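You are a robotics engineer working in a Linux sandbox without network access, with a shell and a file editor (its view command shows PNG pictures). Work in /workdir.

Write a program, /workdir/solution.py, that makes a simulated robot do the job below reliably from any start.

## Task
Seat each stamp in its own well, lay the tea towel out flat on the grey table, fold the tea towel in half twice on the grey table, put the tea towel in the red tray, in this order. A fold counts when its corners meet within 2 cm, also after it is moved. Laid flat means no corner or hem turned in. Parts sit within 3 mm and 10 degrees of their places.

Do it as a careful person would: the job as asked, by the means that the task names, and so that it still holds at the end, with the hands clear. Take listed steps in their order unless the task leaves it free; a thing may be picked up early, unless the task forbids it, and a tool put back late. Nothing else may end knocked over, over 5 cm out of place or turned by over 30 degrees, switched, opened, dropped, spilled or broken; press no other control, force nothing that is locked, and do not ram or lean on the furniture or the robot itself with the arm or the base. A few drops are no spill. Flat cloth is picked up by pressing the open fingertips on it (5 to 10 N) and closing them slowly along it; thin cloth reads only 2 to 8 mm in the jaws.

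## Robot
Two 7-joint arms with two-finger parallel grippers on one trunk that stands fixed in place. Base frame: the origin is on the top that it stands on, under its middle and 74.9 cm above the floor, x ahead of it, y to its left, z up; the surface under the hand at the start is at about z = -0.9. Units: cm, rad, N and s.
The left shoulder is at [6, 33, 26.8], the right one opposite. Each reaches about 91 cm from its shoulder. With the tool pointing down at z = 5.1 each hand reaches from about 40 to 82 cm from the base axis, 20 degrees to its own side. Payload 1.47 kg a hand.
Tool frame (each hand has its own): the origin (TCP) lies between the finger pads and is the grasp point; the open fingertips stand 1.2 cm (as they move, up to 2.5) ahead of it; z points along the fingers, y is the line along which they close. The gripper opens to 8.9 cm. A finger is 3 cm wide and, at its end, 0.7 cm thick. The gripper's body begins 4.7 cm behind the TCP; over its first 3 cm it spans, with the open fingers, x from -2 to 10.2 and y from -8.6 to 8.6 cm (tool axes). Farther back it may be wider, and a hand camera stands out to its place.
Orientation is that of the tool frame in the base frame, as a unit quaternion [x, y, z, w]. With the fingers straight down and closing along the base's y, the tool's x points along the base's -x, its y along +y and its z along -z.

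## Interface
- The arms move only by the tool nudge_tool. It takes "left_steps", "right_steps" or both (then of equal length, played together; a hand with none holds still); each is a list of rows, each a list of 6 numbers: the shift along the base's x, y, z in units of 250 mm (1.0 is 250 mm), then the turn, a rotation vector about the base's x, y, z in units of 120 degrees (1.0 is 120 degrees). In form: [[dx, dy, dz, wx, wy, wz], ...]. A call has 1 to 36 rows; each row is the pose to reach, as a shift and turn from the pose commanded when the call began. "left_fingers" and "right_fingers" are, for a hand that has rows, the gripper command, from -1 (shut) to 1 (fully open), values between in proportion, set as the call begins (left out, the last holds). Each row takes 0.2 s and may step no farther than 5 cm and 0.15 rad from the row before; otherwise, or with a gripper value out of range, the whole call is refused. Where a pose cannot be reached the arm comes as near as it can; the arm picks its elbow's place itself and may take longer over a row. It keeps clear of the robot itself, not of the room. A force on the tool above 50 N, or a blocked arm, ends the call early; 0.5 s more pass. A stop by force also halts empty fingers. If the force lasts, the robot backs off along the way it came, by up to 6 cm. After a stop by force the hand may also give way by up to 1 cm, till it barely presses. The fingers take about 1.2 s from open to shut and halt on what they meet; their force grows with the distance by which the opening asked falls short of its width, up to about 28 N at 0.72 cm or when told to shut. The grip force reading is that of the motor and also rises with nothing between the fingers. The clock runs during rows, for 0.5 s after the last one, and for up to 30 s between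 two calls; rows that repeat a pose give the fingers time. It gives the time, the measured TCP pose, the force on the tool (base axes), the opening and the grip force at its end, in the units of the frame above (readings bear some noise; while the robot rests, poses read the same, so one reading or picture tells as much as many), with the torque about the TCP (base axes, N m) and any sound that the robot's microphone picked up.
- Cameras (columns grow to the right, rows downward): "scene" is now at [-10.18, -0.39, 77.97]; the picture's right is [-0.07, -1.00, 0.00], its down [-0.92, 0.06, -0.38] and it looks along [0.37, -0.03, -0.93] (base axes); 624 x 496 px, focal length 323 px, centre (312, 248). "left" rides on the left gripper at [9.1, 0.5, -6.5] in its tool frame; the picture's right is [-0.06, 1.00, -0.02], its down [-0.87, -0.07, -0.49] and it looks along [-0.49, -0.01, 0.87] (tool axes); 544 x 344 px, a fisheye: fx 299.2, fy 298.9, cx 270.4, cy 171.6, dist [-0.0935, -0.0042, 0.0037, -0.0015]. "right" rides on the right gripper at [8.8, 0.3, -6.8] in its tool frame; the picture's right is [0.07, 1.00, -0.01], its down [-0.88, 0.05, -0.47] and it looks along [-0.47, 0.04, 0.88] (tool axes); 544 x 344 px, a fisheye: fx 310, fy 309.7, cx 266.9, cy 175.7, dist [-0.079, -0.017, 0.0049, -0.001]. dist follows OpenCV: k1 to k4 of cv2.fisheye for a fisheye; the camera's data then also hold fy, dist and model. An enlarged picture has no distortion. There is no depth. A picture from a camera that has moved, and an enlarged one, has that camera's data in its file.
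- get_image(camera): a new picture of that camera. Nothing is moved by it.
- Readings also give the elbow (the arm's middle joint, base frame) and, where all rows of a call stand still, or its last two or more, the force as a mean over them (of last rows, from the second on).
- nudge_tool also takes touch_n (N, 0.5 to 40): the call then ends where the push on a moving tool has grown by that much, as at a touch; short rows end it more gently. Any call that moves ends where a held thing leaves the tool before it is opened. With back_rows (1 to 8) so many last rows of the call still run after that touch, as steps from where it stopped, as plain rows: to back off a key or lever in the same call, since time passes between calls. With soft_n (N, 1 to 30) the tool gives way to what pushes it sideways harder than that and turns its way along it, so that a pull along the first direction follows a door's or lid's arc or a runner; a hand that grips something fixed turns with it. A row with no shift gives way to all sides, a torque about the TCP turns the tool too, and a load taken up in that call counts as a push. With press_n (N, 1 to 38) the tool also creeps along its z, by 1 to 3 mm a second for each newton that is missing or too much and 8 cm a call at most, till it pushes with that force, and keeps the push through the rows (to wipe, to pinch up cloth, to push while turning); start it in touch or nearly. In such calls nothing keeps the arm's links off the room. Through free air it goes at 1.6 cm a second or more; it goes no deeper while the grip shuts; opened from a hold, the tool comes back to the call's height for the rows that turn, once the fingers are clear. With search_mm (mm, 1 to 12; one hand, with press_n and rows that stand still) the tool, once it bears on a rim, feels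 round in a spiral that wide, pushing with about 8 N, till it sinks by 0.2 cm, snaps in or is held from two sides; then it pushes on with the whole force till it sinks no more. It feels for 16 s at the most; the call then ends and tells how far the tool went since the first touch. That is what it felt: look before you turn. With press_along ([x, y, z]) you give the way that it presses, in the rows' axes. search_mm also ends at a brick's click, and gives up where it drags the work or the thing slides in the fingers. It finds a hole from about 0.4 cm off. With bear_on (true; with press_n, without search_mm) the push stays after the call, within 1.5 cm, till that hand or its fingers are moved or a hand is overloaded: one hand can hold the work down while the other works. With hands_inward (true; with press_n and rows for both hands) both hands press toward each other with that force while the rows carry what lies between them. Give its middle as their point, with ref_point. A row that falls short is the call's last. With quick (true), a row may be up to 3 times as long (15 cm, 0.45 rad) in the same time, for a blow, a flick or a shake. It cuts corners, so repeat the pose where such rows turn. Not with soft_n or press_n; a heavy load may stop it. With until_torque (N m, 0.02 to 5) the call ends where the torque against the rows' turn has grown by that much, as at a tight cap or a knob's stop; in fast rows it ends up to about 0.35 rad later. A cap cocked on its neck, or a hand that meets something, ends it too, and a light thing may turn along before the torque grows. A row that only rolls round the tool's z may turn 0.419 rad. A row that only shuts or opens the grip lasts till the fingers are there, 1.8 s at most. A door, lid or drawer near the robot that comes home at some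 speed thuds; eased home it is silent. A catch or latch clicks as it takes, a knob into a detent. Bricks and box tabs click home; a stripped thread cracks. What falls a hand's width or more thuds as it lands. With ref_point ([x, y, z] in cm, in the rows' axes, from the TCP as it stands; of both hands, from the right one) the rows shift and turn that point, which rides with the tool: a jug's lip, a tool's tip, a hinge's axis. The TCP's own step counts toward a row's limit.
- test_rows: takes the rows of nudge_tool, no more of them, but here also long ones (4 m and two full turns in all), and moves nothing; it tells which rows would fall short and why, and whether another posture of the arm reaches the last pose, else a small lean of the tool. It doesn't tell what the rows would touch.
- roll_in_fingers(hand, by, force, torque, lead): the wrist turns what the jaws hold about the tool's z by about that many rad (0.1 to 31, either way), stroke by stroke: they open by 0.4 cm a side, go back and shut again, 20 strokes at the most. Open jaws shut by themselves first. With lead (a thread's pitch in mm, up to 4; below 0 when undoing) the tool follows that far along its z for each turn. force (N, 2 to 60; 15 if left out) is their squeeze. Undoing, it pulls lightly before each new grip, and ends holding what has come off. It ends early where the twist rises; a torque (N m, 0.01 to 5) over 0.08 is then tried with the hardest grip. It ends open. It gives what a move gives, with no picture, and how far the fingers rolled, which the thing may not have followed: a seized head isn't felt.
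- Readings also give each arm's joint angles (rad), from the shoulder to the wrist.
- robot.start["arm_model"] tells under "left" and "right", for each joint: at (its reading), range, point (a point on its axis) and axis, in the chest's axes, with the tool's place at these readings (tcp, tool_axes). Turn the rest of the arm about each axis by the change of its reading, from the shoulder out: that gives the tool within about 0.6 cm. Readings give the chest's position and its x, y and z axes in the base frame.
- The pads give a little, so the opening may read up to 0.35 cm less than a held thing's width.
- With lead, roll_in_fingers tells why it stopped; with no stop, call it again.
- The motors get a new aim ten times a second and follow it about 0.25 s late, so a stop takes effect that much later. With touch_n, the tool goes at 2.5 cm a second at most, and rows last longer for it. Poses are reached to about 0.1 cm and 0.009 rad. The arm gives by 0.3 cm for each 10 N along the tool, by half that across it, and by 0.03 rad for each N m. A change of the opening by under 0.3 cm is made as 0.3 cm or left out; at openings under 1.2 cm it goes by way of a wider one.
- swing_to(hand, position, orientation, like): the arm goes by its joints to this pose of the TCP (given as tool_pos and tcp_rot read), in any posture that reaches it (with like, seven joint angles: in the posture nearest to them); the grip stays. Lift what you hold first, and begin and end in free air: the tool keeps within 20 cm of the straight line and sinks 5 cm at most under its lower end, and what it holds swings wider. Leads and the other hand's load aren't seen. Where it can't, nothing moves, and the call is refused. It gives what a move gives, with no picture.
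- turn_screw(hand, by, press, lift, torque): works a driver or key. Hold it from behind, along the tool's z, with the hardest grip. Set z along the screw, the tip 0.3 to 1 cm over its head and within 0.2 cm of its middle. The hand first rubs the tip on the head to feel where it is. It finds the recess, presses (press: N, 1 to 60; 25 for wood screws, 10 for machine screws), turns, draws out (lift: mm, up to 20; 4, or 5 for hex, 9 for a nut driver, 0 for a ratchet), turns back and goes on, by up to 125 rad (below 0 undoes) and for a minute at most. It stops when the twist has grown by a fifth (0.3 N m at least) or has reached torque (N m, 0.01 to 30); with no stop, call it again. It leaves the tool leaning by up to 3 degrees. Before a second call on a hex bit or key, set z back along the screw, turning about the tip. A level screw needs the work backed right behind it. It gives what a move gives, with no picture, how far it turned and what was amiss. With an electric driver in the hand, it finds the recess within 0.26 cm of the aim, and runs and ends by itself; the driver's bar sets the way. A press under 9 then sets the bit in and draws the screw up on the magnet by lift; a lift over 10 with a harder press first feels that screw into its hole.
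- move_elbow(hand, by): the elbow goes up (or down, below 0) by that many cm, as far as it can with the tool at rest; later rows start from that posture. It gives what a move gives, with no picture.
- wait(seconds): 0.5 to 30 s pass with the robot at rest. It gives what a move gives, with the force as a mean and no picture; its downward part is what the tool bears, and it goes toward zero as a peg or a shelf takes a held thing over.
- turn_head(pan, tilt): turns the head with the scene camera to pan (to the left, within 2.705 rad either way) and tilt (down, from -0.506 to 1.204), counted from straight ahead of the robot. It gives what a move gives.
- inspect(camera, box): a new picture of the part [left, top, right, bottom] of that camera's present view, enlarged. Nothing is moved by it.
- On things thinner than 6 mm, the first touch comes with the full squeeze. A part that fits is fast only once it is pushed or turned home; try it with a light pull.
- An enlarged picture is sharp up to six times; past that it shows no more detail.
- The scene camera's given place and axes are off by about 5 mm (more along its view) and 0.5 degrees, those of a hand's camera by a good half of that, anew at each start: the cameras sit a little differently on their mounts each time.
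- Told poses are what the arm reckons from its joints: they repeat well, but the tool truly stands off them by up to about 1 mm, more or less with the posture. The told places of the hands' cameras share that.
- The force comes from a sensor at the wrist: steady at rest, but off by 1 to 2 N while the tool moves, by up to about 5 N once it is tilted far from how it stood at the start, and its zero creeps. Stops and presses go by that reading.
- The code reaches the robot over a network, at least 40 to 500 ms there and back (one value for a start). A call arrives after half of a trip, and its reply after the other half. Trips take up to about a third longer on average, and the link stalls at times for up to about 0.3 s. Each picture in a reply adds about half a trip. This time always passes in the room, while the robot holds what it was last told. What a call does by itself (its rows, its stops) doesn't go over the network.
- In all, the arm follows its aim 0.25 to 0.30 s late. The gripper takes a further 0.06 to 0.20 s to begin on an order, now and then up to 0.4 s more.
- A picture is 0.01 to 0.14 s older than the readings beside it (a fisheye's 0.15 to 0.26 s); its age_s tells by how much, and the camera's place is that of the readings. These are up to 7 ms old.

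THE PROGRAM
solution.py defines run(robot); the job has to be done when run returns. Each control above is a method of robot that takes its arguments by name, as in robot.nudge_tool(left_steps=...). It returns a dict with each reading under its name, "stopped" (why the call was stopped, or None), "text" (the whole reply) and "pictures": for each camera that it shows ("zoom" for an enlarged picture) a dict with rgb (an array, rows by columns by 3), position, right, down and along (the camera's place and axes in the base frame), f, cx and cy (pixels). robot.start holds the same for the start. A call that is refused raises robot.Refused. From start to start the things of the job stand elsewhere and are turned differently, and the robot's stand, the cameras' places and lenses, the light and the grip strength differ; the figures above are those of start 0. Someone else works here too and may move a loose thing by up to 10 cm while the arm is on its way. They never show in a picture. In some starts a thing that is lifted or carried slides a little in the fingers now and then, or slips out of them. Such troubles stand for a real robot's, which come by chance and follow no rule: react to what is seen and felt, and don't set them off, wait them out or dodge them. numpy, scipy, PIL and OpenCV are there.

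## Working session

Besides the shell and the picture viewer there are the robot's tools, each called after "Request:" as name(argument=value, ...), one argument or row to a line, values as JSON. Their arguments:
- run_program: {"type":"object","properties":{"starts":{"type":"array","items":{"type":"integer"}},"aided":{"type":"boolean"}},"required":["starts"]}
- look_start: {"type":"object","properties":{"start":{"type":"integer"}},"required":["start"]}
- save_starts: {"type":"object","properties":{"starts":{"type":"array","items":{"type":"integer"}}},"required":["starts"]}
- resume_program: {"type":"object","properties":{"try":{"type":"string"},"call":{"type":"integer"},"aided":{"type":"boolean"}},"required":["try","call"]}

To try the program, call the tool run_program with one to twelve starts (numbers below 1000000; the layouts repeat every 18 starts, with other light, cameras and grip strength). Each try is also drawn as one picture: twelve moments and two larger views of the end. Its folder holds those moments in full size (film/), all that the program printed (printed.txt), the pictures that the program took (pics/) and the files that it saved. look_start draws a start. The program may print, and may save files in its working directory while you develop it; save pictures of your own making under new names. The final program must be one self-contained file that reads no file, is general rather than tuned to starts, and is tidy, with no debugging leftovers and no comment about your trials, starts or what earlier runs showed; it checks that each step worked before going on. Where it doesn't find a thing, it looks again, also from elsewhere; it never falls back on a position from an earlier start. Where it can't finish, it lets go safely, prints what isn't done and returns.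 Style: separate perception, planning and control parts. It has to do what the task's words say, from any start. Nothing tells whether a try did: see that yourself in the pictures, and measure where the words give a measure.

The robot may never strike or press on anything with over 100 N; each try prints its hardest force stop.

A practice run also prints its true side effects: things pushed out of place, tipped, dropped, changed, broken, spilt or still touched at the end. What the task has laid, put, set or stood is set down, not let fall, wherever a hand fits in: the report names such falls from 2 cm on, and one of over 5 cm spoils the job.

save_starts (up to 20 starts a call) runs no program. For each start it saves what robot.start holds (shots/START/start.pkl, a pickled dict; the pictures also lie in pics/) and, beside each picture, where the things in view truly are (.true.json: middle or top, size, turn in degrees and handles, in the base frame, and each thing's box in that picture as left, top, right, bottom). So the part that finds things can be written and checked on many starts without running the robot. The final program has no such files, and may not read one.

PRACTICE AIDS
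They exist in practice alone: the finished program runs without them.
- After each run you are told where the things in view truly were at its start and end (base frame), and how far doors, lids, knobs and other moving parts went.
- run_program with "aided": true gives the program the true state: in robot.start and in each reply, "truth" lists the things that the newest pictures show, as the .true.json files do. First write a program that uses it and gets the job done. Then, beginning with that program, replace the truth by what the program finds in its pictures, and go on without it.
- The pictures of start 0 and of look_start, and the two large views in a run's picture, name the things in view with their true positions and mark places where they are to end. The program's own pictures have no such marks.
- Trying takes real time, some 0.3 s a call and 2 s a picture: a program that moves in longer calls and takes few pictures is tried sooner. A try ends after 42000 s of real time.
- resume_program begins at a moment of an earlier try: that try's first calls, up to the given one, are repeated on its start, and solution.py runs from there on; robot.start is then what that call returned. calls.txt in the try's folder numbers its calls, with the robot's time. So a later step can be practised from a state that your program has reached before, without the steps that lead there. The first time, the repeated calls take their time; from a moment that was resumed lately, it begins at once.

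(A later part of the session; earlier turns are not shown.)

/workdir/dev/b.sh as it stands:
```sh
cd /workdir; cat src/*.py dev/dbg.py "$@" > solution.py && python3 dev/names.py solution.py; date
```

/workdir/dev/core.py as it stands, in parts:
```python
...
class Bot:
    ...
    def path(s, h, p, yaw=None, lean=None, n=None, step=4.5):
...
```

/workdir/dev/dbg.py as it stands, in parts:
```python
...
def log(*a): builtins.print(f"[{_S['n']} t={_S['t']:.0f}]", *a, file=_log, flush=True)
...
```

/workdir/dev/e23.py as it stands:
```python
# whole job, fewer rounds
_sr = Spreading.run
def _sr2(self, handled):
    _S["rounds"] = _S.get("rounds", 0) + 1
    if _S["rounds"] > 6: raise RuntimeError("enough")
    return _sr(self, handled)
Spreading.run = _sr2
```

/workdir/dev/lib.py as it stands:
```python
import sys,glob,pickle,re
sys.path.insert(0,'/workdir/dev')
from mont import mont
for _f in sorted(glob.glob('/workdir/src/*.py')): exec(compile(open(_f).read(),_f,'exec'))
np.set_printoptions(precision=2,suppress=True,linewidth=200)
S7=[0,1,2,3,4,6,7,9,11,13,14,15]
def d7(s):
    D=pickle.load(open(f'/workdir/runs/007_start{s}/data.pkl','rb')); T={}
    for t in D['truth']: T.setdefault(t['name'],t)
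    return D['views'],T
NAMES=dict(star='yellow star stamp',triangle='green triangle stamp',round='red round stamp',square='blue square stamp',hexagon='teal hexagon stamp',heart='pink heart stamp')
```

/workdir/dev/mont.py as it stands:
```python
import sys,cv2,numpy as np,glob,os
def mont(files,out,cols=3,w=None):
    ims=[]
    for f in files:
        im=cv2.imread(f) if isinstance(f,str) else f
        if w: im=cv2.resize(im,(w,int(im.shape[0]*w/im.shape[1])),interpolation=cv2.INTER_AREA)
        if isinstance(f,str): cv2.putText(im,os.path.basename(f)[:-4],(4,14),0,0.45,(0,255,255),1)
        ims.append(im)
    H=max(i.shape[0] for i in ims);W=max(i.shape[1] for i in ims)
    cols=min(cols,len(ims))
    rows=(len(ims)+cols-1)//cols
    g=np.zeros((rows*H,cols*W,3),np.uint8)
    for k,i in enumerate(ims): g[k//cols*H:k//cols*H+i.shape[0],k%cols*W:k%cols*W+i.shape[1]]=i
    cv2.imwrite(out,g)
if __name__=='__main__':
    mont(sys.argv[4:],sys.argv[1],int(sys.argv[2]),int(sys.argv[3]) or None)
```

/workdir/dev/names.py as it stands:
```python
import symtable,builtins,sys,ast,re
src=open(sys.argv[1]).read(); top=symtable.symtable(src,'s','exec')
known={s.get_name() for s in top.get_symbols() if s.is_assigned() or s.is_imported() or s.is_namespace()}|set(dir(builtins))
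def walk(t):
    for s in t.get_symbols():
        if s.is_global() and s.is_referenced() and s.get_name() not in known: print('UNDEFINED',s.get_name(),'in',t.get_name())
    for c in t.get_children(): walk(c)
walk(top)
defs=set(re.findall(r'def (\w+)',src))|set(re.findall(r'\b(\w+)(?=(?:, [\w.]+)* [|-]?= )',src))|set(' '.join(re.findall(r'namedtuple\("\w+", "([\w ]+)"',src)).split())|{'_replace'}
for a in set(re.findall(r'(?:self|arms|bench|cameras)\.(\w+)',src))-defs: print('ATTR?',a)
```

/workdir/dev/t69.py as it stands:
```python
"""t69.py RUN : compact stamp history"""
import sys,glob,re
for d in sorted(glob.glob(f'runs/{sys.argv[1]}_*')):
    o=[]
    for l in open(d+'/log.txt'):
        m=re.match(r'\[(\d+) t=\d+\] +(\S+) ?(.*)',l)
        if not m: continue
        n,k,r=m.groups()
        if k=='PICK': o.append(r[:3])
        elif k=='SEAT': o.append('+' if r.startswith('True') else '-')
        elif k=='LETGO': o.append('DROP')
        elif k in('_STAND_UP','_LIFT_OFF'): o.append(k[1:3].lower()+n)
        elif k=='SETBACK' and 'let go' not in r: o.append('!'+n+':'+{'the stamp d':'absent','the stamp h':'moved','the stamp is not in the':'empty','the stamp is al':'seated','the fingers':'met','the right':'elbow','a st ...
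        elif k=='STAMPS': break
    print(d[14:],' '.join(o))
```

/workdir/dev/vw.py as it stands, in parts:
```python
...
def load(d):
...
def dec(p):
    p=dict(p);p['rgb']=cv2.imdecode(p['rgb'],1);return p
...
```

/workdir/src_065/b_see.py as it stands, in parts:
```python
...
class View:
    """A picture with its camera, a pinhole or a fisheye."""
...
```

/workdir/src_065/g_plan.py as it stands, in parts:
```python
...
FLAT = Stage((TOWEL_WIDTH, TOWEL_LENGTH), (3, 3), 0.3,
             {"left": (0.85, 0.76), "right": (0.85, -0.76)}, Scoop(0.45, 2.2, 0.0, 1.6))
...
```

```bash
cd /workdir; rm -rf src_070; cp -r src src_070; sh dev/b.sh dev/full.py dev/e23.py
```

```text
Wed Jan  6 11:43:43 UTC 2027
```

Request:
run_program(
  starts=[132,133,134,135,136,137,138,139,140,141,142,143],
)

```text
start 132: the program ran to its end; ended at 1096 s after 657 calls; force stops 0; side effects: none; picture: runs/070_start132/film.png
truly, at the start (base frame, cm): yellow star stamp middle [47.5, -40.0, 1.9], turned -80.0 degrees; green triangle stamp middle [55.0, -26.3, 1.3], turned 37.0 degrees; red round stamp middle [44.9, -45.6, 1.9], turned 6.0 degrees; blue square stamp middle [44.5, -35.4, 1.9], turned -171.0 degrees; teal hexagon stamp middle [42.0, -25.0, 1.3], turned -167.0 degrees; pink heart stamp middle [54.6, -47.6, 1.3], turned -46.0 degrees; tea towel middle [36.6, 2.1, 1.5], its own corners [[22.9, -2.1, -0.5], [39.3, -3.5, -0.5], [46.2, 9.2, -0.5], [30.8, 5.6, -0.5]], 24% lying open; grey table top [21.7, -0.2, -0.6], turned -93.0 degrees; red tray top [41.6, 27.7, -0.2], turned -78.0 degrees; wooden stamp holder middle [33.4, -35.4, 1.1], turned 80.0 degrees; grey project board middle [39.9, -36.3, 0.0], turned 80.0 degrees; red tray middle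 [41.6, 27.7, 0.9], turned 102.0 degrees
truly, at the end (base frame, cm): yellow star stamp middle [29.9, -40.1, 2.9], turned -62.0 degrees; green triangle stamp middle [30.0, -35.0, 2.9], turned 81.0 degrees; red round stamp middle [31.4, -29.8, 2.9], turned 7.0 degrees; blue square stamp middle [34.9, -41.0, 2.9], turned 171.0 degrees; teal hexagon stamp middle [35.6, -35.8, 2.9], turned -155.0 degrees; pink heart stamp middle [36.5, -30.7, 2.9], turned 79.0 degrees; tea towel middle [44.4, 28.5, 0.2], its own corners [[55.4, 22.7, 0.7], [55.8, 22.6, -0.1], [55.7, 22.6, 0.1], [55.5, 23.0, 0.5]], 26% lying open; grey table top [21.7, -0.2, -0.6], turned -93.0 degrees; red tray top [41.6, 27.8, -0.2], turned -78.0 degrees; red tray middle [41.6, 27.8, 0.9], turned 102.0 degrees; grey project board middle [40.2, -36.2, 0.0], turned 80.0 degrees; wooden stamp holder middle [33.1, -35.4, 1.1], turned 81.0 degrees
All steps are done.

start 133: the program ran to its end; ended at 874 s after 535 calls; force stops 0; side effects: none; picture: runs/070_start133/film.png
truly, at the start (base frame, cm): yellow star stamp middle [44.3, -30.9, 1.7], turned -177.0 degrees; green triangle stamp middle [55.9, -26.2, 1.0], turned 146.0 degrees; red round stamp middle [43.6, -37.9, 1.7], turned -130.0 degrees; blue square stamp middle [54.2, -35.8, 1.7], turned 77.0 degrees; teal hexagon stamp middle [44.0, -42.8, 1.7], turned 8.0 degrees; pink heart stamp middle [51.0, -41.9, 1.7], turned 76.0 degrees; tea towel middle [31.4, -1.1, 1.5], its own corners [[18.7, -6.5, -0.7], [34.2, -5.1, -0.7], [39.2, 7.2, -0.7], [26.7, 3.7, -0.7]], 20% lying open; grey table top [20.1, -3.5, -0.8], turned -87.0 degrees; red tray top [39.9, 23.5, -0.4], turned -104.0 degrees; wooden stamp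 holder middle [33.4, -39.0, 0.5], turned 98.0 degrees; grey project board middle [40.4, -38.0, -0.2], turned 98.0 degrees; red tray middle [39.9, 23.5, 0.6], turned 76.0 degrees
truly, at the end (base frame, cm): yellow star stamp middle [31.3, -44.8, 2.2], turned 170.0 degrees; green triangle stamp middle [30.2, -39.7, 2.2], turned 98.0 degrees; red round stamp middle [29.9, -34.5, 2.2], turned -131.0 degrees; blue square stamp middle [36.3, -43.9, 2.2], turned 98.0 degrees; teal hexagon stamp middle [35.6, -38.9, 2.2], turned 38.0 degrees; pink heart stamp middle [35.0, -33.8, 2.2], turned 99.0 degrees; tea towel middle [41.4, 23.1, 0.0], its own corners [[48.6, 13.2, 0.8], [49.4, 13.5, -0.3], [49.2, 13.6, -0.1], [49.5, 13.3, 0.0]], 26% lying open; grey table top [20.1, -3.5, -0.8], turned -87.0 degrees; red tray top [39.8, 23.5, -0.4], turned -103.0 degrees; red tray middle [39.8, 23.5, 0.6], turned 77.0 degrees; grey project board middle [40.2, -38.3, -0.2], turned 98.0 degrees; wooden stamp holder middle [33.2, -39.3, 0.5], turned 98.0 degrees
All steps are done.

start 134: the program ran to its end; ended at 967 s after 570 calls; force stops 0; side effects: none; picture: runs/070_start134/film.png
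truly, at the start (base frame, cm): yellow star stamp middle [42.7, -35.4, 2.4], turned 15.0 degrees; green triangle stamp middle [50.7, -36.9, 2.4], turned -59.0 degrees; red round stamp middle [40.7, -50.2, 2.4], turned 71.0 degrees; blue square stamp middle [52.8, -48.7, 2.4], turned -66.0 degrees; teal hexagon stamp middle [52.9, -41.2, 2.4], turned -31.0 degrees; pink heart stamp middle [42.9, -42.4, 2.4], turned 65.0 degrees; tea towel middle [35.5, -10.5, 1.9], its own corners [[22.3, -14.1, -0.1], [34.6, -16.2, 0.0], [44.3, -2.9, -0.1], [31.0, -3.8, 0.0]], 21% lying open; grey table top [21.2, -6.4, -0.2], turned -93.0 degrees; red tray top [42.2, 23.5, 0.2], turned -103.0 degrees; wooden stamp holder middle [32.5, -41.5, 1.5], turned 87.0 degrees; grey project board middle [39.6, -41.9, 0.3], turned 87.0 degrees; red tray middle [42.2, 23.5, 1.2], turned 77.0 degrees
truly, at the end (base frame, cm): yellow star stamp middle [29.8, -47.2, 3.4], turned 15.0 degrees; green triangle stamp middle [30.6, -41.3, 3.4], turned -35.0 degrees; red round stamp middle [30.7, -36.1, 3.4], turned 67.0 degrees; blue square stamp middle [35.5, -47.9, 3.4], turned -95.0 degrees; teal hexagon stamp middle [35.8, -42.1, 3.4], turned -32.0 degrees; pink heart stamp middle [36.4, -36.6, 3.4], turned 85.0 degrees; tea towel middle [44.4, 23.5, 0.6], its own corners [[52.0, 13.7, 1.3], [52.6, 13.3, 0.3], [52.5, 13.6, 0.5], [52.1, 13.9, 0.8]], 26% lying open; grey table top [21.2, -6.4, -0.2], turned -93.0 degrees; red tray top [42.2, 23.8, 0.2], turned -103.0 degrees; red tray middle [42.2, 23.8, 1.2], turned 77.0 degrees; grey project board middle [39.7, -41.9, 0.3], turned 87.0 degrees; wooden stamp holder middle [33.1, -42.0, 1.5], turned 86.0 degrees; dauber middle [52.4, 64.9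, 2.5], turned -93.0 degrees
All steps are done.

start 135: the program ran to its end; ended at 861 s after 541 calls; force stops 0; side effects: none; picture: runs/070_start135/film.png
truly, at the start (base frame, cm): yellow star stamp middle [48.2, -24.7, 2.1], turned 135.0 degrees; green triangle stamp middle [41.2, -26.3, 2.1], turned -85.0 degrees; red round stamp middle [41.3, -38.6, 2.1], turned -21.0 degrees; blue square stamp middle [48.0, -33.7, 2.1], turned 98.0 degrees; teal hexagon stamp middle [44.2, -20.2, 1.9], turned 154.0 degrees; pink heart stamp middle [51.8, -38.6, 2.1], turned 177.0 degrees; tea towel middle [40.8, 6.3, 1.6], its own corners [[27.7, 0.5, -0.3], [43.6, 2.3, -0.3], [49.1, 14.1, -0.3], [34.0, 6.7, 1.8]], 21% lying open; grey table top [19.3, 3.1, -0.4], turned -90.0 degrees; red tray top [42.4, 31.9, 0.0], turned -87.0 degrees; wooden stamp holder middle [31.3, -31.9, 1.0], turned 92.0 degrees; grey project board middle [38.2, -31.7, 0.2], turned 92.0 degrees; red tray middle [42.4, 31.9, 1.1], turned 93.0 degrees
truly, at the end (base frame, cm): yellow star stamp middle [28.6, -36.4, 2.7], turned 164.0 degrees; green triangle stamp middle [28.9, -30.4, 2.7], turned -29.0 degrees; red round stamp middle [28.4, -25.7, 2.7], turned -23.0 degrees; blue square stamp middle [34.0, -36.1, 2.7], turned 91.0 degrees; teal hexagon stamp middle [33.8, -30.8, 2.7], turned 151.0 degrees; pink heart stamp middle [33.8, -25.7, 2.7], turned 91.0 degrees; tea towel middle [44.0, 32.5, 0.4], its own corners [[54.7, 25.5, 0.6], [53.7, 25.1, 0.2], [54.6, 25.6, 0.2], [54.6, 25.7, 0.4]], 26% lying open; grey table top [19.3, 3.1, -0.4], turned -90.0 degrees; red tray top [42.5, 32.3, 0.0], turned -87.0 degrees; red tray middle [42.5, 32.3, 1.1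], turned 93.0 degrees; grey project board middle [38.0, -30.7, 0.2], turned 91.0 degrees; wooden stamp holder middle [31.2, -30.9, 1.0], turned 91.0 degrees
All steps are done.

start 136: the program ran to its end; ended at 885 s after 569 calls; force stops 0; side effects: none; picture: runs/070_start136/film.png
truly, at the start (base frame, cm): yellow star stamp middle [60.6, -44.5, 1.6], turned 72.0 degrees; green triangle stamp middle [60.0, -30.2, 1.6], turned -23.0 degrees; red round stamp middle [51.4, -46.2, 1.6], turned -124.0 degrees; blue square stamp middle [57.8, -39.1, 1.6], turned -34.0 degrees; teal hexagon stamp middle [52.4, -29.2, 1.6], turned -177.0 degrees; pink heart stamp middle [49.3, -36.0, 1.6], turned 121.0 degrees; tea towel middle [38.3, -5.8, 1.1], its own corners [[25.5, -11.7, -0.7], [41.1, -10.2, -0.7], [46.4, 2.0, -0.7], [30.9, -7.3, 2.4]], 23% lying open; grey table top [23.0, -2.7, -0.8], turned -86.0 degrees; red tray top [43.1, 31.4, -0.4], turned -85.0 degrees; wooden stamp holder middle [38.4, -35.7, 0.4], turned 86.0 degrees; grey project board middle [45.7, -36.2, -0.3], turned 86.0 degrees
truly, at the end (base frame, cm): yellow star stamp middle [35.0, -40.5, 2.1], turned 84.0 degrees; green triangle stamp middle [36.0, -35.0, 2.1], turned -35.0 degrees; red round stamp middle [36.2, -30.3, 2.1], turned -125.0 degrees; blue square stamp middle [40.3, -41.0, 2.1], turned -6.0 degrees; teal hexagon stamp middle [40.6, -36.0, 2.1], turned -155.0 degrees; pink heart stamp middle [41.4, -30.8, 2.1], turned 84.0 degrees; tea towel middle [45.8, 31.9, 0.0], its own corners [[55.8, 25.1, 0.6], [56.5, 24.7, -0.3], [56.4, 24.8, -0.1], [56.5, 25.1, 0.0]], 25% lying open; grey table top [23.0, -2.7, -0.8], turned -86.0 degrees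; red tray top [43.1, 31.3, -0.4], turned -86.0 degrees; red tray middle [43.1, 31.3, 0.8], turned 94.0 degrees; grey project board middle [45.5, -36.4, -0.3], turned 86.0 degrees; wooden stamp holder middle [38.2, -35.7, 0.4], turned 84.0 degrees
All steps are done.

start 137: the program ran to its end; ended at 935 s after 544 calls; force stops 0; side effects: none; picture: runs/070_start137/film.png
truly, at the start (base frame, cm): yellow star stamp middle [49.7, -28.1, 1.8], turned -87.0 degrees; green triangle stamp middle [57.1, -26.5, 1.2], turned -95.0 degrees; red round stamp middle [53.4, -33.3, 1.8], turned -140.0 degrees; blue square stamp middle [58.0, -39.8, 1.5], turned -6.0 degrees; teal hexagon stamp middle [45.0, -46.0, 1.8], turned -116.0 degrees; pink heart stamp middle [52.8, -46.5, 1.8], turned -138.0 degrees; tea towel middle [40.4, 1.9, 1.1], its own corners [[26.6, -3.9, -0.8], [42.4, -3.5, -0.8], [48.3, 9.5, -0.8], [38.3, 7.2, -0.8]], 24% lying open; grey table top [21.0, -2.4, -0.9], turned -89.0 degrees; red tray top [40.6, 27.5, -0.5], turned -88.0 degrees; wooden stamp holder middle [33.3, -38.5, 0.7], turned 97.0 degrees; grey project board middle [40.6, -37.6, -0.4], turned 97.0 degrees; red tray middle [40.6, 27.5, 0.6], turned 92.0 degrees
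truly, at the end (base frame, cm): yellow star stamp middle [31.3, -44.7, 2.7], turned -119.0 degrees; green triangle stamp middle [30.6, -39.3, 2.7], turned -143.0 degrees; red round stamp middle [29.6, -33.2, 2.7], turned -137.0 degrees; blue square stamp middle [36.8, -43.8, 2.5], turned 7.0 degrees; teal hexagon stamp middle [36.0, -38.1, 2.5], turned -143.0 degrees; pink heart stamp middle [35.3, -32.5, 2.5], turned 98.0 degrees; tea towel middle [42.2, 27.5, -0.1], its own corners [[52.6, 20.2, 0.5], [52.4, 19.7, -0.3], [52.2, 19.8, -0.2], [52.5, 20.7, 0.3]], 27% lying open; grey table top [21.0, -2.4, -0.9], turned -89.0 degrees; red tray top [40.8, 27.4, -0.5], turned -87.0 degrees; red tray middle [40.8, 27.4, 0.6], turned 93.0 degrees; grey project board middle [40.4, -37.6, -0.4], turned 97.0 degrees; wooden stamp holder middle [33.1, -38.5, 0.7], turned 97.0 degrees
All steps are done.

start 138: the program ran to its end; ended at 899 s after 526 calls; force stops 0; side effects: none; picture: runs/070_start138/film.png
truly, at the start (base frame, cm): yellow star stamp middle [43.6, -39.9, 1.9], turned -104.0 degrees; green triangle stamp middle [41.3, -45.0, 1.9], turned 110.0 degrees; red round stamp middle [52.2, -32.1, 1.9], turned -37.0 degrees; blue square stamp middle [44.5, -32.2, 1.9], turned -144.0 degrees; teal hexagon stamp middle [42.1, -25.1, 1.4], turned -91.0 degrees; pink heart stamp middle [52.1, -46.2, 1.9], turned -150.0 degrees; tea towel middle [32.8, -1.4, 1.5], its own corners [[19.0, -5.0, -0.4], [34.6, -5.8, -0.4], [42.3, 4.7, -0.4], [25.2, -0.3, 3.3]], 21% lying open; grey table top [19.5, -2.0, -0.5], turned -89.0 degrees; red tray top [38.7, 29.9, -0.1], turned -80.0 degrees; grey project board middle [39.7, -37.2, 0.0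], turned 90.0 degrees; wooden stamp holder middle [32.7, -37.2, 0.7], turned 90.0 degrees; red tray middle [38.7, 29.9, 1.0], turned 100.0 degrees
truly, at the end (base frame, cm): yellow star stamp middle [30.4, -42.6, 2.5], turned -126.0 degrees; green triangle stamp middle [29.7, -37.3, 2.5], turned 89.0 degrees; red round stamp middle [30.3, -32.0, 2.5], turned -30.0 degrees; blue square stamp middle [35.5, -42.6, 2.5], turned 180.0 degrees; teal hexagon stamp middle [35.5, -37.3, 2.5], turned -90.0 degrees; pink heart stamp middle [35.6, -32.0, 2.5], turned 89.0 degrees; tea towel middle [40.5, 31.0, 0.2], its own corners [[51.4, 24.5, 0.5], [51.6, 24.3, 0.0], [51.3, 24.3, 0.2], [51.4, 24.7, 0.3]], 25% lying open; grey table top [19.5, -2.0, -0.5], turned -89.0 degrees; red tray top [38.6, 30.2, -0.1], turned -80.0 degrees; red tray middle [38.6, 30.2, 1.0], turned 100.0 degrees; grey project board middle [39.7, -37.2, 0.0], turned 90.0 degrees; wooden stamp holder middle [32.8, -37.3, 0.7], turned 90.0 degrees
All steps are done.

start 139: the program ran to its end; ended at 802 s after 526 calls; force stops 0; side effects: none; picture: runs/070_start139/film.png
truly, at the start (base frame, cm): yellow star stamp middle [49.1, -45.7, 1.8], turned 59.0 degrees; green triangle stamp middle [54.8, -34.2, 1.3], turned 81.0 degrees; red round stamp middle [42.9, -51.0, 1.7], turned -143.0 degrees; blue square stamp middle [47.1, -37.9, 1.8], turned 73.0 degrees; teal hexagon stamp middle [44.0, -32.1, 1.8], turned 153.0 degrees; pink heart stamp middle [42.3, -38.6, 1.8], turned 48.0 degrees; tea towel middle [35.1, -4.3, 1.5], its own corners [[21.5, -7.3, -0.6], [34.2, -10.3, -0.6], [43.0, 4.0, -0.6], [28.8, -4.9, 4.6]], 20% lying open; grey table top [21.9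, -3.3, -0.7], turned -95.0 degrees; red tray top [45.7, 23.0, -0.3], turned -87.0 degrees; wooden stamp holder middle [30.3, -40.1, 0.6], turned 90.0 degrees; grey project board middle [37.4, -40.1, -0.2], turned 90.0 degrees; red tray middle [45.7, 23.0, 0.9], turned 93.0 degrees
truly, at the end (base frame, cm): yellow star stamp middle [27.5, -45.8, 2.5], turned 91.0 degrees; green triangle stamp middle [27.1, -40.2, 2.5], turned 90.0 degrees; red round stamp middle [27.6, -34.6, 2.5], turned -143.0 degrees; blue square stamp middle [33.2, -45.7, 2.5], turned 91.0 degrees; teal hexagon stamp middle [33.2, -40.1, 2.5], turned 150.0 degrees; pink heart stamp middle [33.2, -34.5, 2.5], turned 90.0 degrees; tea towel middle [48.9, 23.0, 0.1], its own corners [[59.2, 16.1, 0.5], [59.4, 16.1, -0.1], [59.6, 16.4, 0.0], [59.3, 16.2, 0.2]], 25% lying open; grey table top [21.9, -3.3, -0.7], turned -95.0 degrees; red tray top [45.7, 22.9, -0.3], turned -87.0 degrees; red tray middle [45.7, 22.9, 0.9], turned 93.0 degrees; grey project board middle [37.4, -40.1, -0.2], turned 90.0 degrees; wooden stamp holder middle [30.4, -40.1, 0.6], turned 90.0 degrees; dauber middle [54.8, 67.3, 1.9], turned -95.0 degrees
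All steps are done.

start 140: the program ran to its end; ended at 910 s after 512 calls; force stops 0; side effects: none; picture: runs/070_start140/film.png
truly, at the start (base frame, cm): yellow star stamp middle [52.0, -43.4, 1.9], turned 55.0 degrees; green triangle stamp middle [57.9, -30.7, 1.6], turned -86.0 degrees; red round stamp middle [47.4, -36.3, 1.9], turned 131.0 degrees; blue square stamp middle [44.8, -45.6, 1.9], turned 125.0 degrees; teal hexagon stamp middle [44.6, -25.6, 1.6], turned -101.0 degrees; pink heart stamp middle [59.1, -43.7, 1.3], turned -51.0 degrees; tea towel middle [37.9, -5.7, 1.8], its own corners [[24.2, -10.5, -0.4], [37.0, -12.1, -0.4], [45.7, 2.8, -0.4], [30.7, -5.2, 2.7]], 21% lying open; grey table top [20.7, -3.6, -0.5], turned -87.0 degrees; red tray top [42.4, 28.7, -0.1], turned -81.0 degrees; grey project board middle [42.2, -36.9, 0.0], turned 93.0 degrees; wooden stamp holder middle [35.5, -37.3, 0.8], turned 93.0 degrees; red tray middle [42.4, 28.7, 1.0], turned 99.0 degrees
truly, at the end (base frame, cm): yellow star stamp middle [33.2, -42.5, 2.5], turned 22.0 degrees; green triangle stamp middle [33.1, -37.1, 2.5], turned -26.0 degrees; red round stamp middle [32.6, -32.6, 2.5], turned 138.0 degrees; blue square stamp middle [38.2, -42.3, 2.5], turned 92.0 degrees; teal hexagon stamp middle [37.9, -37.3, 2.5], turned -87.0 degrees; pink heart stamp middle [37.8, -32.2, 2.5], turned 93.0 degrees; tea towel middle [43.7, 28.9, 0.2], its own corners [[54.8, 22.6, 0.5], [54.5, 22.4, 0.0], [54.2, 22.5, 0.2], [54.7, 23.1, 0.2]], 26% lying open; grey table top [20.7, -3.6, -0.5], turned -87.0 degrees; red tray top [42.4, 28.8, -0.1], turned -81.0 degrees; red tray middle [42.4, 28.8, 1.0], turned 99.0 degrees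; grey project board middle [42.1, -36.8, 0.0], turned 93.0 degrees; wooden stamp holder middle [35.4, -37.4, 0.8], turned 93.0 degrees
All steps are done.

start 141: the program ran to its end; ended at 858 s after 535 calls; force stops 0; side effects: none; picture: runs/070_start141/film.png
truly, at the start (base frame, cm): yellow star stamp middle [46.9, -37.9, 1.7], turned -151.0 degrees; green triangle stamp middle [38.2, -45.7, 1.7], turned 178.0 degrees; red round stamp middle [47.9, -31.8, 1.7], turned 8.0 degrees; blue square stamp middle [53.9, -25.6, 1.1], turned 77.0 degrees; teal hexagon stamp middle [41.2, -42.7, 1.7], turned 38.0 degrees; pink heart stamp middle [48.6, -45.3, 1.7], turned 43.0 degrees; tea towel middle [38.5, -3.6, 1.1], its own corners [[25.8, -8.2, -0.7], [42.1, -8.1, -0.7], [46.7, 4.8, -0.7], [31.6, 3.5, -0.5]], 24% lying open; grey table top [18.8, 0.0, -0.8], turned -91.0 degrees; red tray top [43.5, 27.6, -0.4], turned -90.0 degrees; grey project board middle [38.6, -35.6, -0.3], turned 83.0 degrees; wooden stamp holder middle [31.9, -34.7, 0.5], turned 83.0 degrees; red tray middle [43.5, 27.6, 0.8], turned 90.0 degrees
truly, at the end (base frame, cm): yellow star stamp middle [28.7, -39.7, 2.3], turned -133.0 degrees; green triangle stamp middle [29.5, -34.9, 2.3], turned -157.0 degrees; red round stamp middle [29.9, -29.0, 2.3], turned 7.0 degrees; blue square stamp middle [33.8, -40.3, 2.3], turned 83.0 degrees; teal hexagon stamp middle [34.4, -35.0, 2.3], turned 23.0 degrees; pink heart stamp middle [35.2, -29.7, 2.3], turned 83.0 degrees; tea towel middle [45.2, 27.4, 0.0], its own corners [[55.2, 19.6, 0.3], [55.6, 19.7, -0.3], [55.3, 19.8, -0.1], [55.4, 20.0, 0.1]], 26% lying open; grey table top [18.8, 0.0, -0.8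], turned -91.0 degrees; red tray top [43.6, 27.6, -0.4], turned -91.0 degrees; red tray middle [43.6, 27.6, 0.8], turned 89.0 degrees; grey project board middle [38.5, -35.5, -0.3], turned 83.0 degrees; wooden stamp holder middle [31.8, -34.7, 0.5], turned 83.0 degrees
All steps are done.

start 142: the program ran to its end; ended at 1139 s after 706 calls; force stops 0; side effects: none; picture: runs/070_start142/film.png
truly, at the start (base frame, cm): yellow star stamp middle [46.1, -41.1, 2.3], turned 118.0 degrees; green triangle stamp middle [42.7, -36.0, 2.3], turned 154.0 degrees; red round stamp middle [52.4, -43.7, 2.3], turned -18.0 degrees; blue square stamp middle [56.5, -40.3, 2.3], turned 103.0 degrees; teal hexagon stamp middle [49.7, -26.3, 2.3], turned -96.0 degrees; pink heart stamp middle [41.1, -28.1, 2.3], turned 161.0 degrees; tea towel middle [34.6, -4.0, 1.9], its own corners [[21.7, -10.0, -0.1], [37.7, -8.3, -0.1], [43.3, 2.9, -0.1], [28.1, -4.6, 3.3]], 22% lying open; grey table top [19.1, -4.5, -0.2], turned -87.0 degrees; red tray top [38.0, 28.6, 0.2], turned -90.0 degrees; wooden stamp holder middle [33.4, -39.8, 1.1], turned 109.0 degrees; grey project board middle [40.1, -37.6, 0.3], turned 109.0 degrees; red tray middle [38.0, 28.6, 1.3], turned 90.0 degrees
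truly, at the end (base frame, cm): yellow star stamp middle [32.0, -46.1, 2.9], turned 109.0 degrees; green triangle stamp middle [29.9, -41.2, 2.9], turned 109.0 degrees; red round stamp middle [28.6, -35.8, 2.9], turned -17.0 degrees; blue square stamp middle [37.2, -44.2, 2.9], turned 110.0 degrees; teal hexagon stamp middle [35.5, -39.2, 2.9], turned -71.0 degrees; pink heart stamp middle [33.7, -34.1, 2.9], turned 109.0 degrees; tea towel middle [40.4, 28.6, 0.5], its own corners [[50.1, 21.3, 1.1], [51.0, 21.3, 0.3], [50.5, 21.5, 0.5], [50.7, 21.6, 0.6]], 25% lying open; grey table top [19.1, -4.5, -0.2], turned -87.0 degrees; red tray top [38.0, 28.8, 0.2], turned -90.0 degrees; red tray middle [38.0, 28.8, 1.3], turned 90.0 degrees; grey project board middle [39.6, -38.0, 0.3], turned 109.0 degrees; wooden stamp holder middle [32.9, -40.0, 1.1], turned 109.0 degrees
Starting over with the towel: a corner or a hem is turned in.
All steps are done.

start 143: the program ran to its end; ended at 913 s after 577 calls; force stops 0; side effects: none; picture: runs/070_start143/film.png
truly, at the start (base frame, cm): yellow star stamp middle [39.5, -33.1, 2.3], turned 146.0 degrees; green triangle stamp middle [44.7, -28.4, 2.3], turned 178.0 degrees; red round stamp middle [40.1, -41.2, 2.3], turned -111.0 degrees; blue square stamp middle [46.7, -32.9, 2.3], turned 48.0 degrees; teal hexagon stamp middle [39.5, -26.8, 2.3], turned -6.0 degrees; pink heart stamp middle [47.8, -41.5, 2.3], turned 1.0 degrees; tea towel middle [33.4, -1.1, 1.8], its own corners [[19.2, -5.0, 0.0], [35.4, -5.3, 0.0], [43.9, 4.4, 0.0], [29.3, 3.8, 6.0]], 22% lying open; grey table top [18.1, 1.3, -0.1], turned -90.0 degrees; red tray top [36.9, 32.5, 0.3], turned -92.0 degrees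; wooden stamp holder middle [30.3, -33.6, 1.2], turned 95.0 degrees; grey project board middle [36.8, -33.0, 0.4], turned 95.0 degrees
truly, at the end (base frame, cm): yellow star stamp middle [28.5, -39.1, 2.9], turned 167.0 degrees; green triangle stamp middle [28.4, -34.3, 2.9], turned -145.0 degrees; red round stamp middle [27.6, -28.9, 2.9], turned -107.0 degrees; blue square stamp middle [33.5, -38.5, 2.9], turned 6.0 degrees; teal hexagon stamp middle [33.1, -33.5, 2.9], turned -25.0 degrees; pink heart stamp middle [32.6, -28.4, 2.9], turned 95.0 degrees; tea towel middle [40.2, 32.5, 0.7], its own corners [[49.8, 24.0, 1.2], [49.8, 24.0, 0.4], [49.7, 24.0, 0.5], [49.9, 24.5, 0.9]], 25% lying open; grey table top [18.1, 1.3, -0.1], turned -90.0 degrees; red tray top [36.9, 32.5, 0.3], turned -92.0 degrees; red tray middle [36.9, 32.5, 1.4], turned 88.0 degrees; grey project board middle [37.0, -33.1, 0.4], turned 95.0 degrees; wooden stamp holder middle [30.6, -33.7, 1.2], turned 95.0 degrees
All steps are done.
```

```bash
cd /workdir; python3 dev/t69.py 070; cat > dev/t70.py <<'E'
"""t70.py RUN : the towel at FLAT / FOLD1 / FOLD2"""
import sys,re,glob; sys.path.insert(0,'dev')
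from lib import *
import vw
ims=[]
for d in sorted(glob.glob(f'runs/{sys.argv[1]}_*')):
    L=open(d+'/log.txt').read(); V=[p for p in vw.load(d) if 'measure' in p['stack']]
    for tag in('FLAT','FOLD1','FOLD2'):
        n=int(re.findall(r'\[(\d+) t=\d+\] '+tag,L)[-1]); p=[p for p in V if p['n']<=n][-1]
        im=cv2.resize(View(vw.dec(p)).rgb[...,::-1],(260,200),interpolation=cv2.INTER_AREA)
        cv2.putText(im,f"{d[14:]} {tag}",(3,12),0,0.42,(255,0,255),1); ims.append(im)
mont(ims,'out/stages.png',6)
E
python3 dev/t70.py 070
```

```text
132 tri !61:stop rou + sta + hex + !187:moved squ + hea !227:stop tri + hea +
133 tri + sta + rou + hex + squ + hea +
134 !57:moved rou + sta + hex + hea + squ + tri +
135 tri !63:stop sta + rou + hex + squ + hea +
136 tri + rou + sta + hex + !151:moved hea + squ +
137 tri + rou + sta + hex + squ + hea +
138 tri + sta + rou + hex + squ + hea +
139 tri + sta + rou + hex + squ + hea +
140 tri + rou + sta + hex + squ + hea +
141 tri + rou + sta + hex + hea + squ +
142 tri + rou + sta + hex + hea + squ +
143 tri + sta + rou + !128:moved hea + squ + hex +
```

View /workdir/out/stages.png

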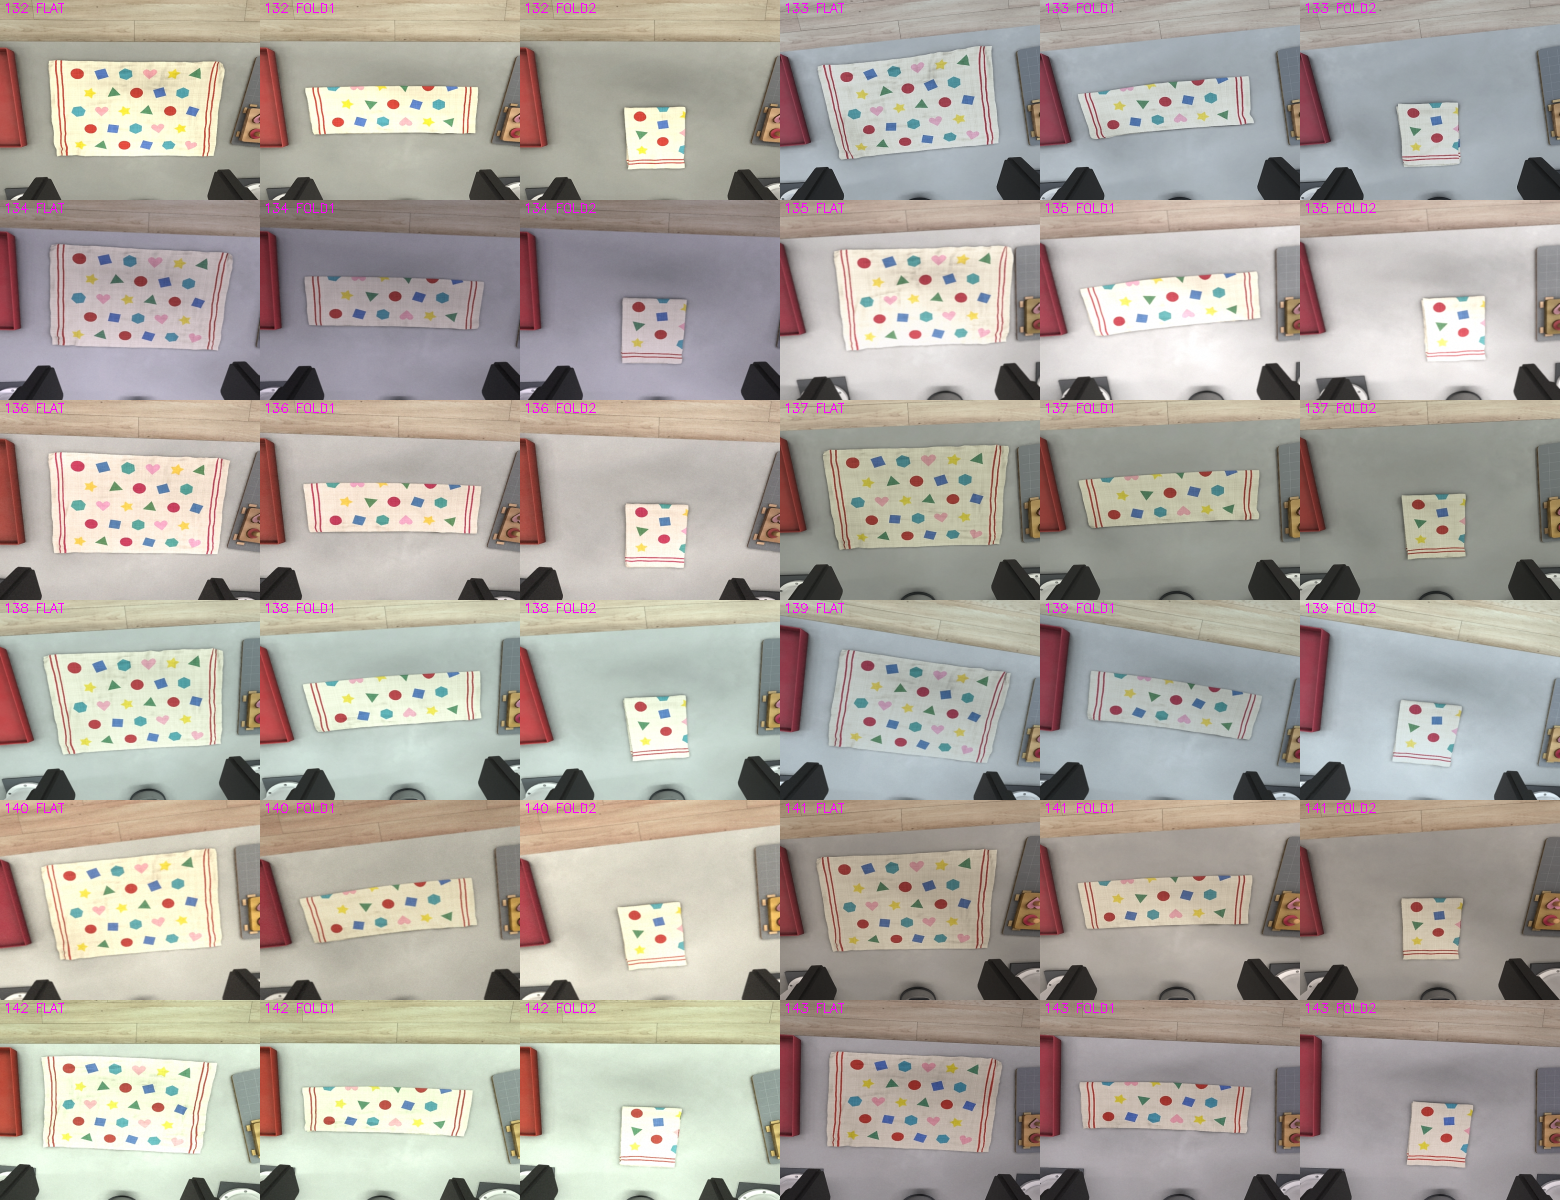

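```bash
cd /workdir; cat src/*.py > solution.py; python3 -c "import ast;ast.parse(open('solution.py').read())"; python3 dev/names.py solution.py; python3 dev/lint.py; grep -n -i "truth\|open(\|pickle\|log(\"\|debug\|trial\|TODO\|start [0-9]\|imwrite\|np.save\|np.load" solution.py; grep -n "print(" solution.py; grep -n "^import\|^from" solution.py; md5sum solution.py
```

```text
unused ['_', '__init__']
undefined {'refusal', 'trouble'}
long 0 lines 2290
2267:                print(f"Starting over with the towel: {trouble}.")
2288:            print(f"Gave up: {trouble}.")
2290:    print(f"Not done: {', '.join(undone)}." if undone else "All steps are done.")
6:from collections import namedtuple
7:from contextlib import suppress
8:from copy import copy
10:import cv2
11:import numpy as np
12:from scipy import ndimage as ndi
13:from scipy.optimize import least_squares
14:from scipy.spatial.transform import Rotation
24c5ff6c2f6b9559077a75ffc1c8fb4a  solution.py
```

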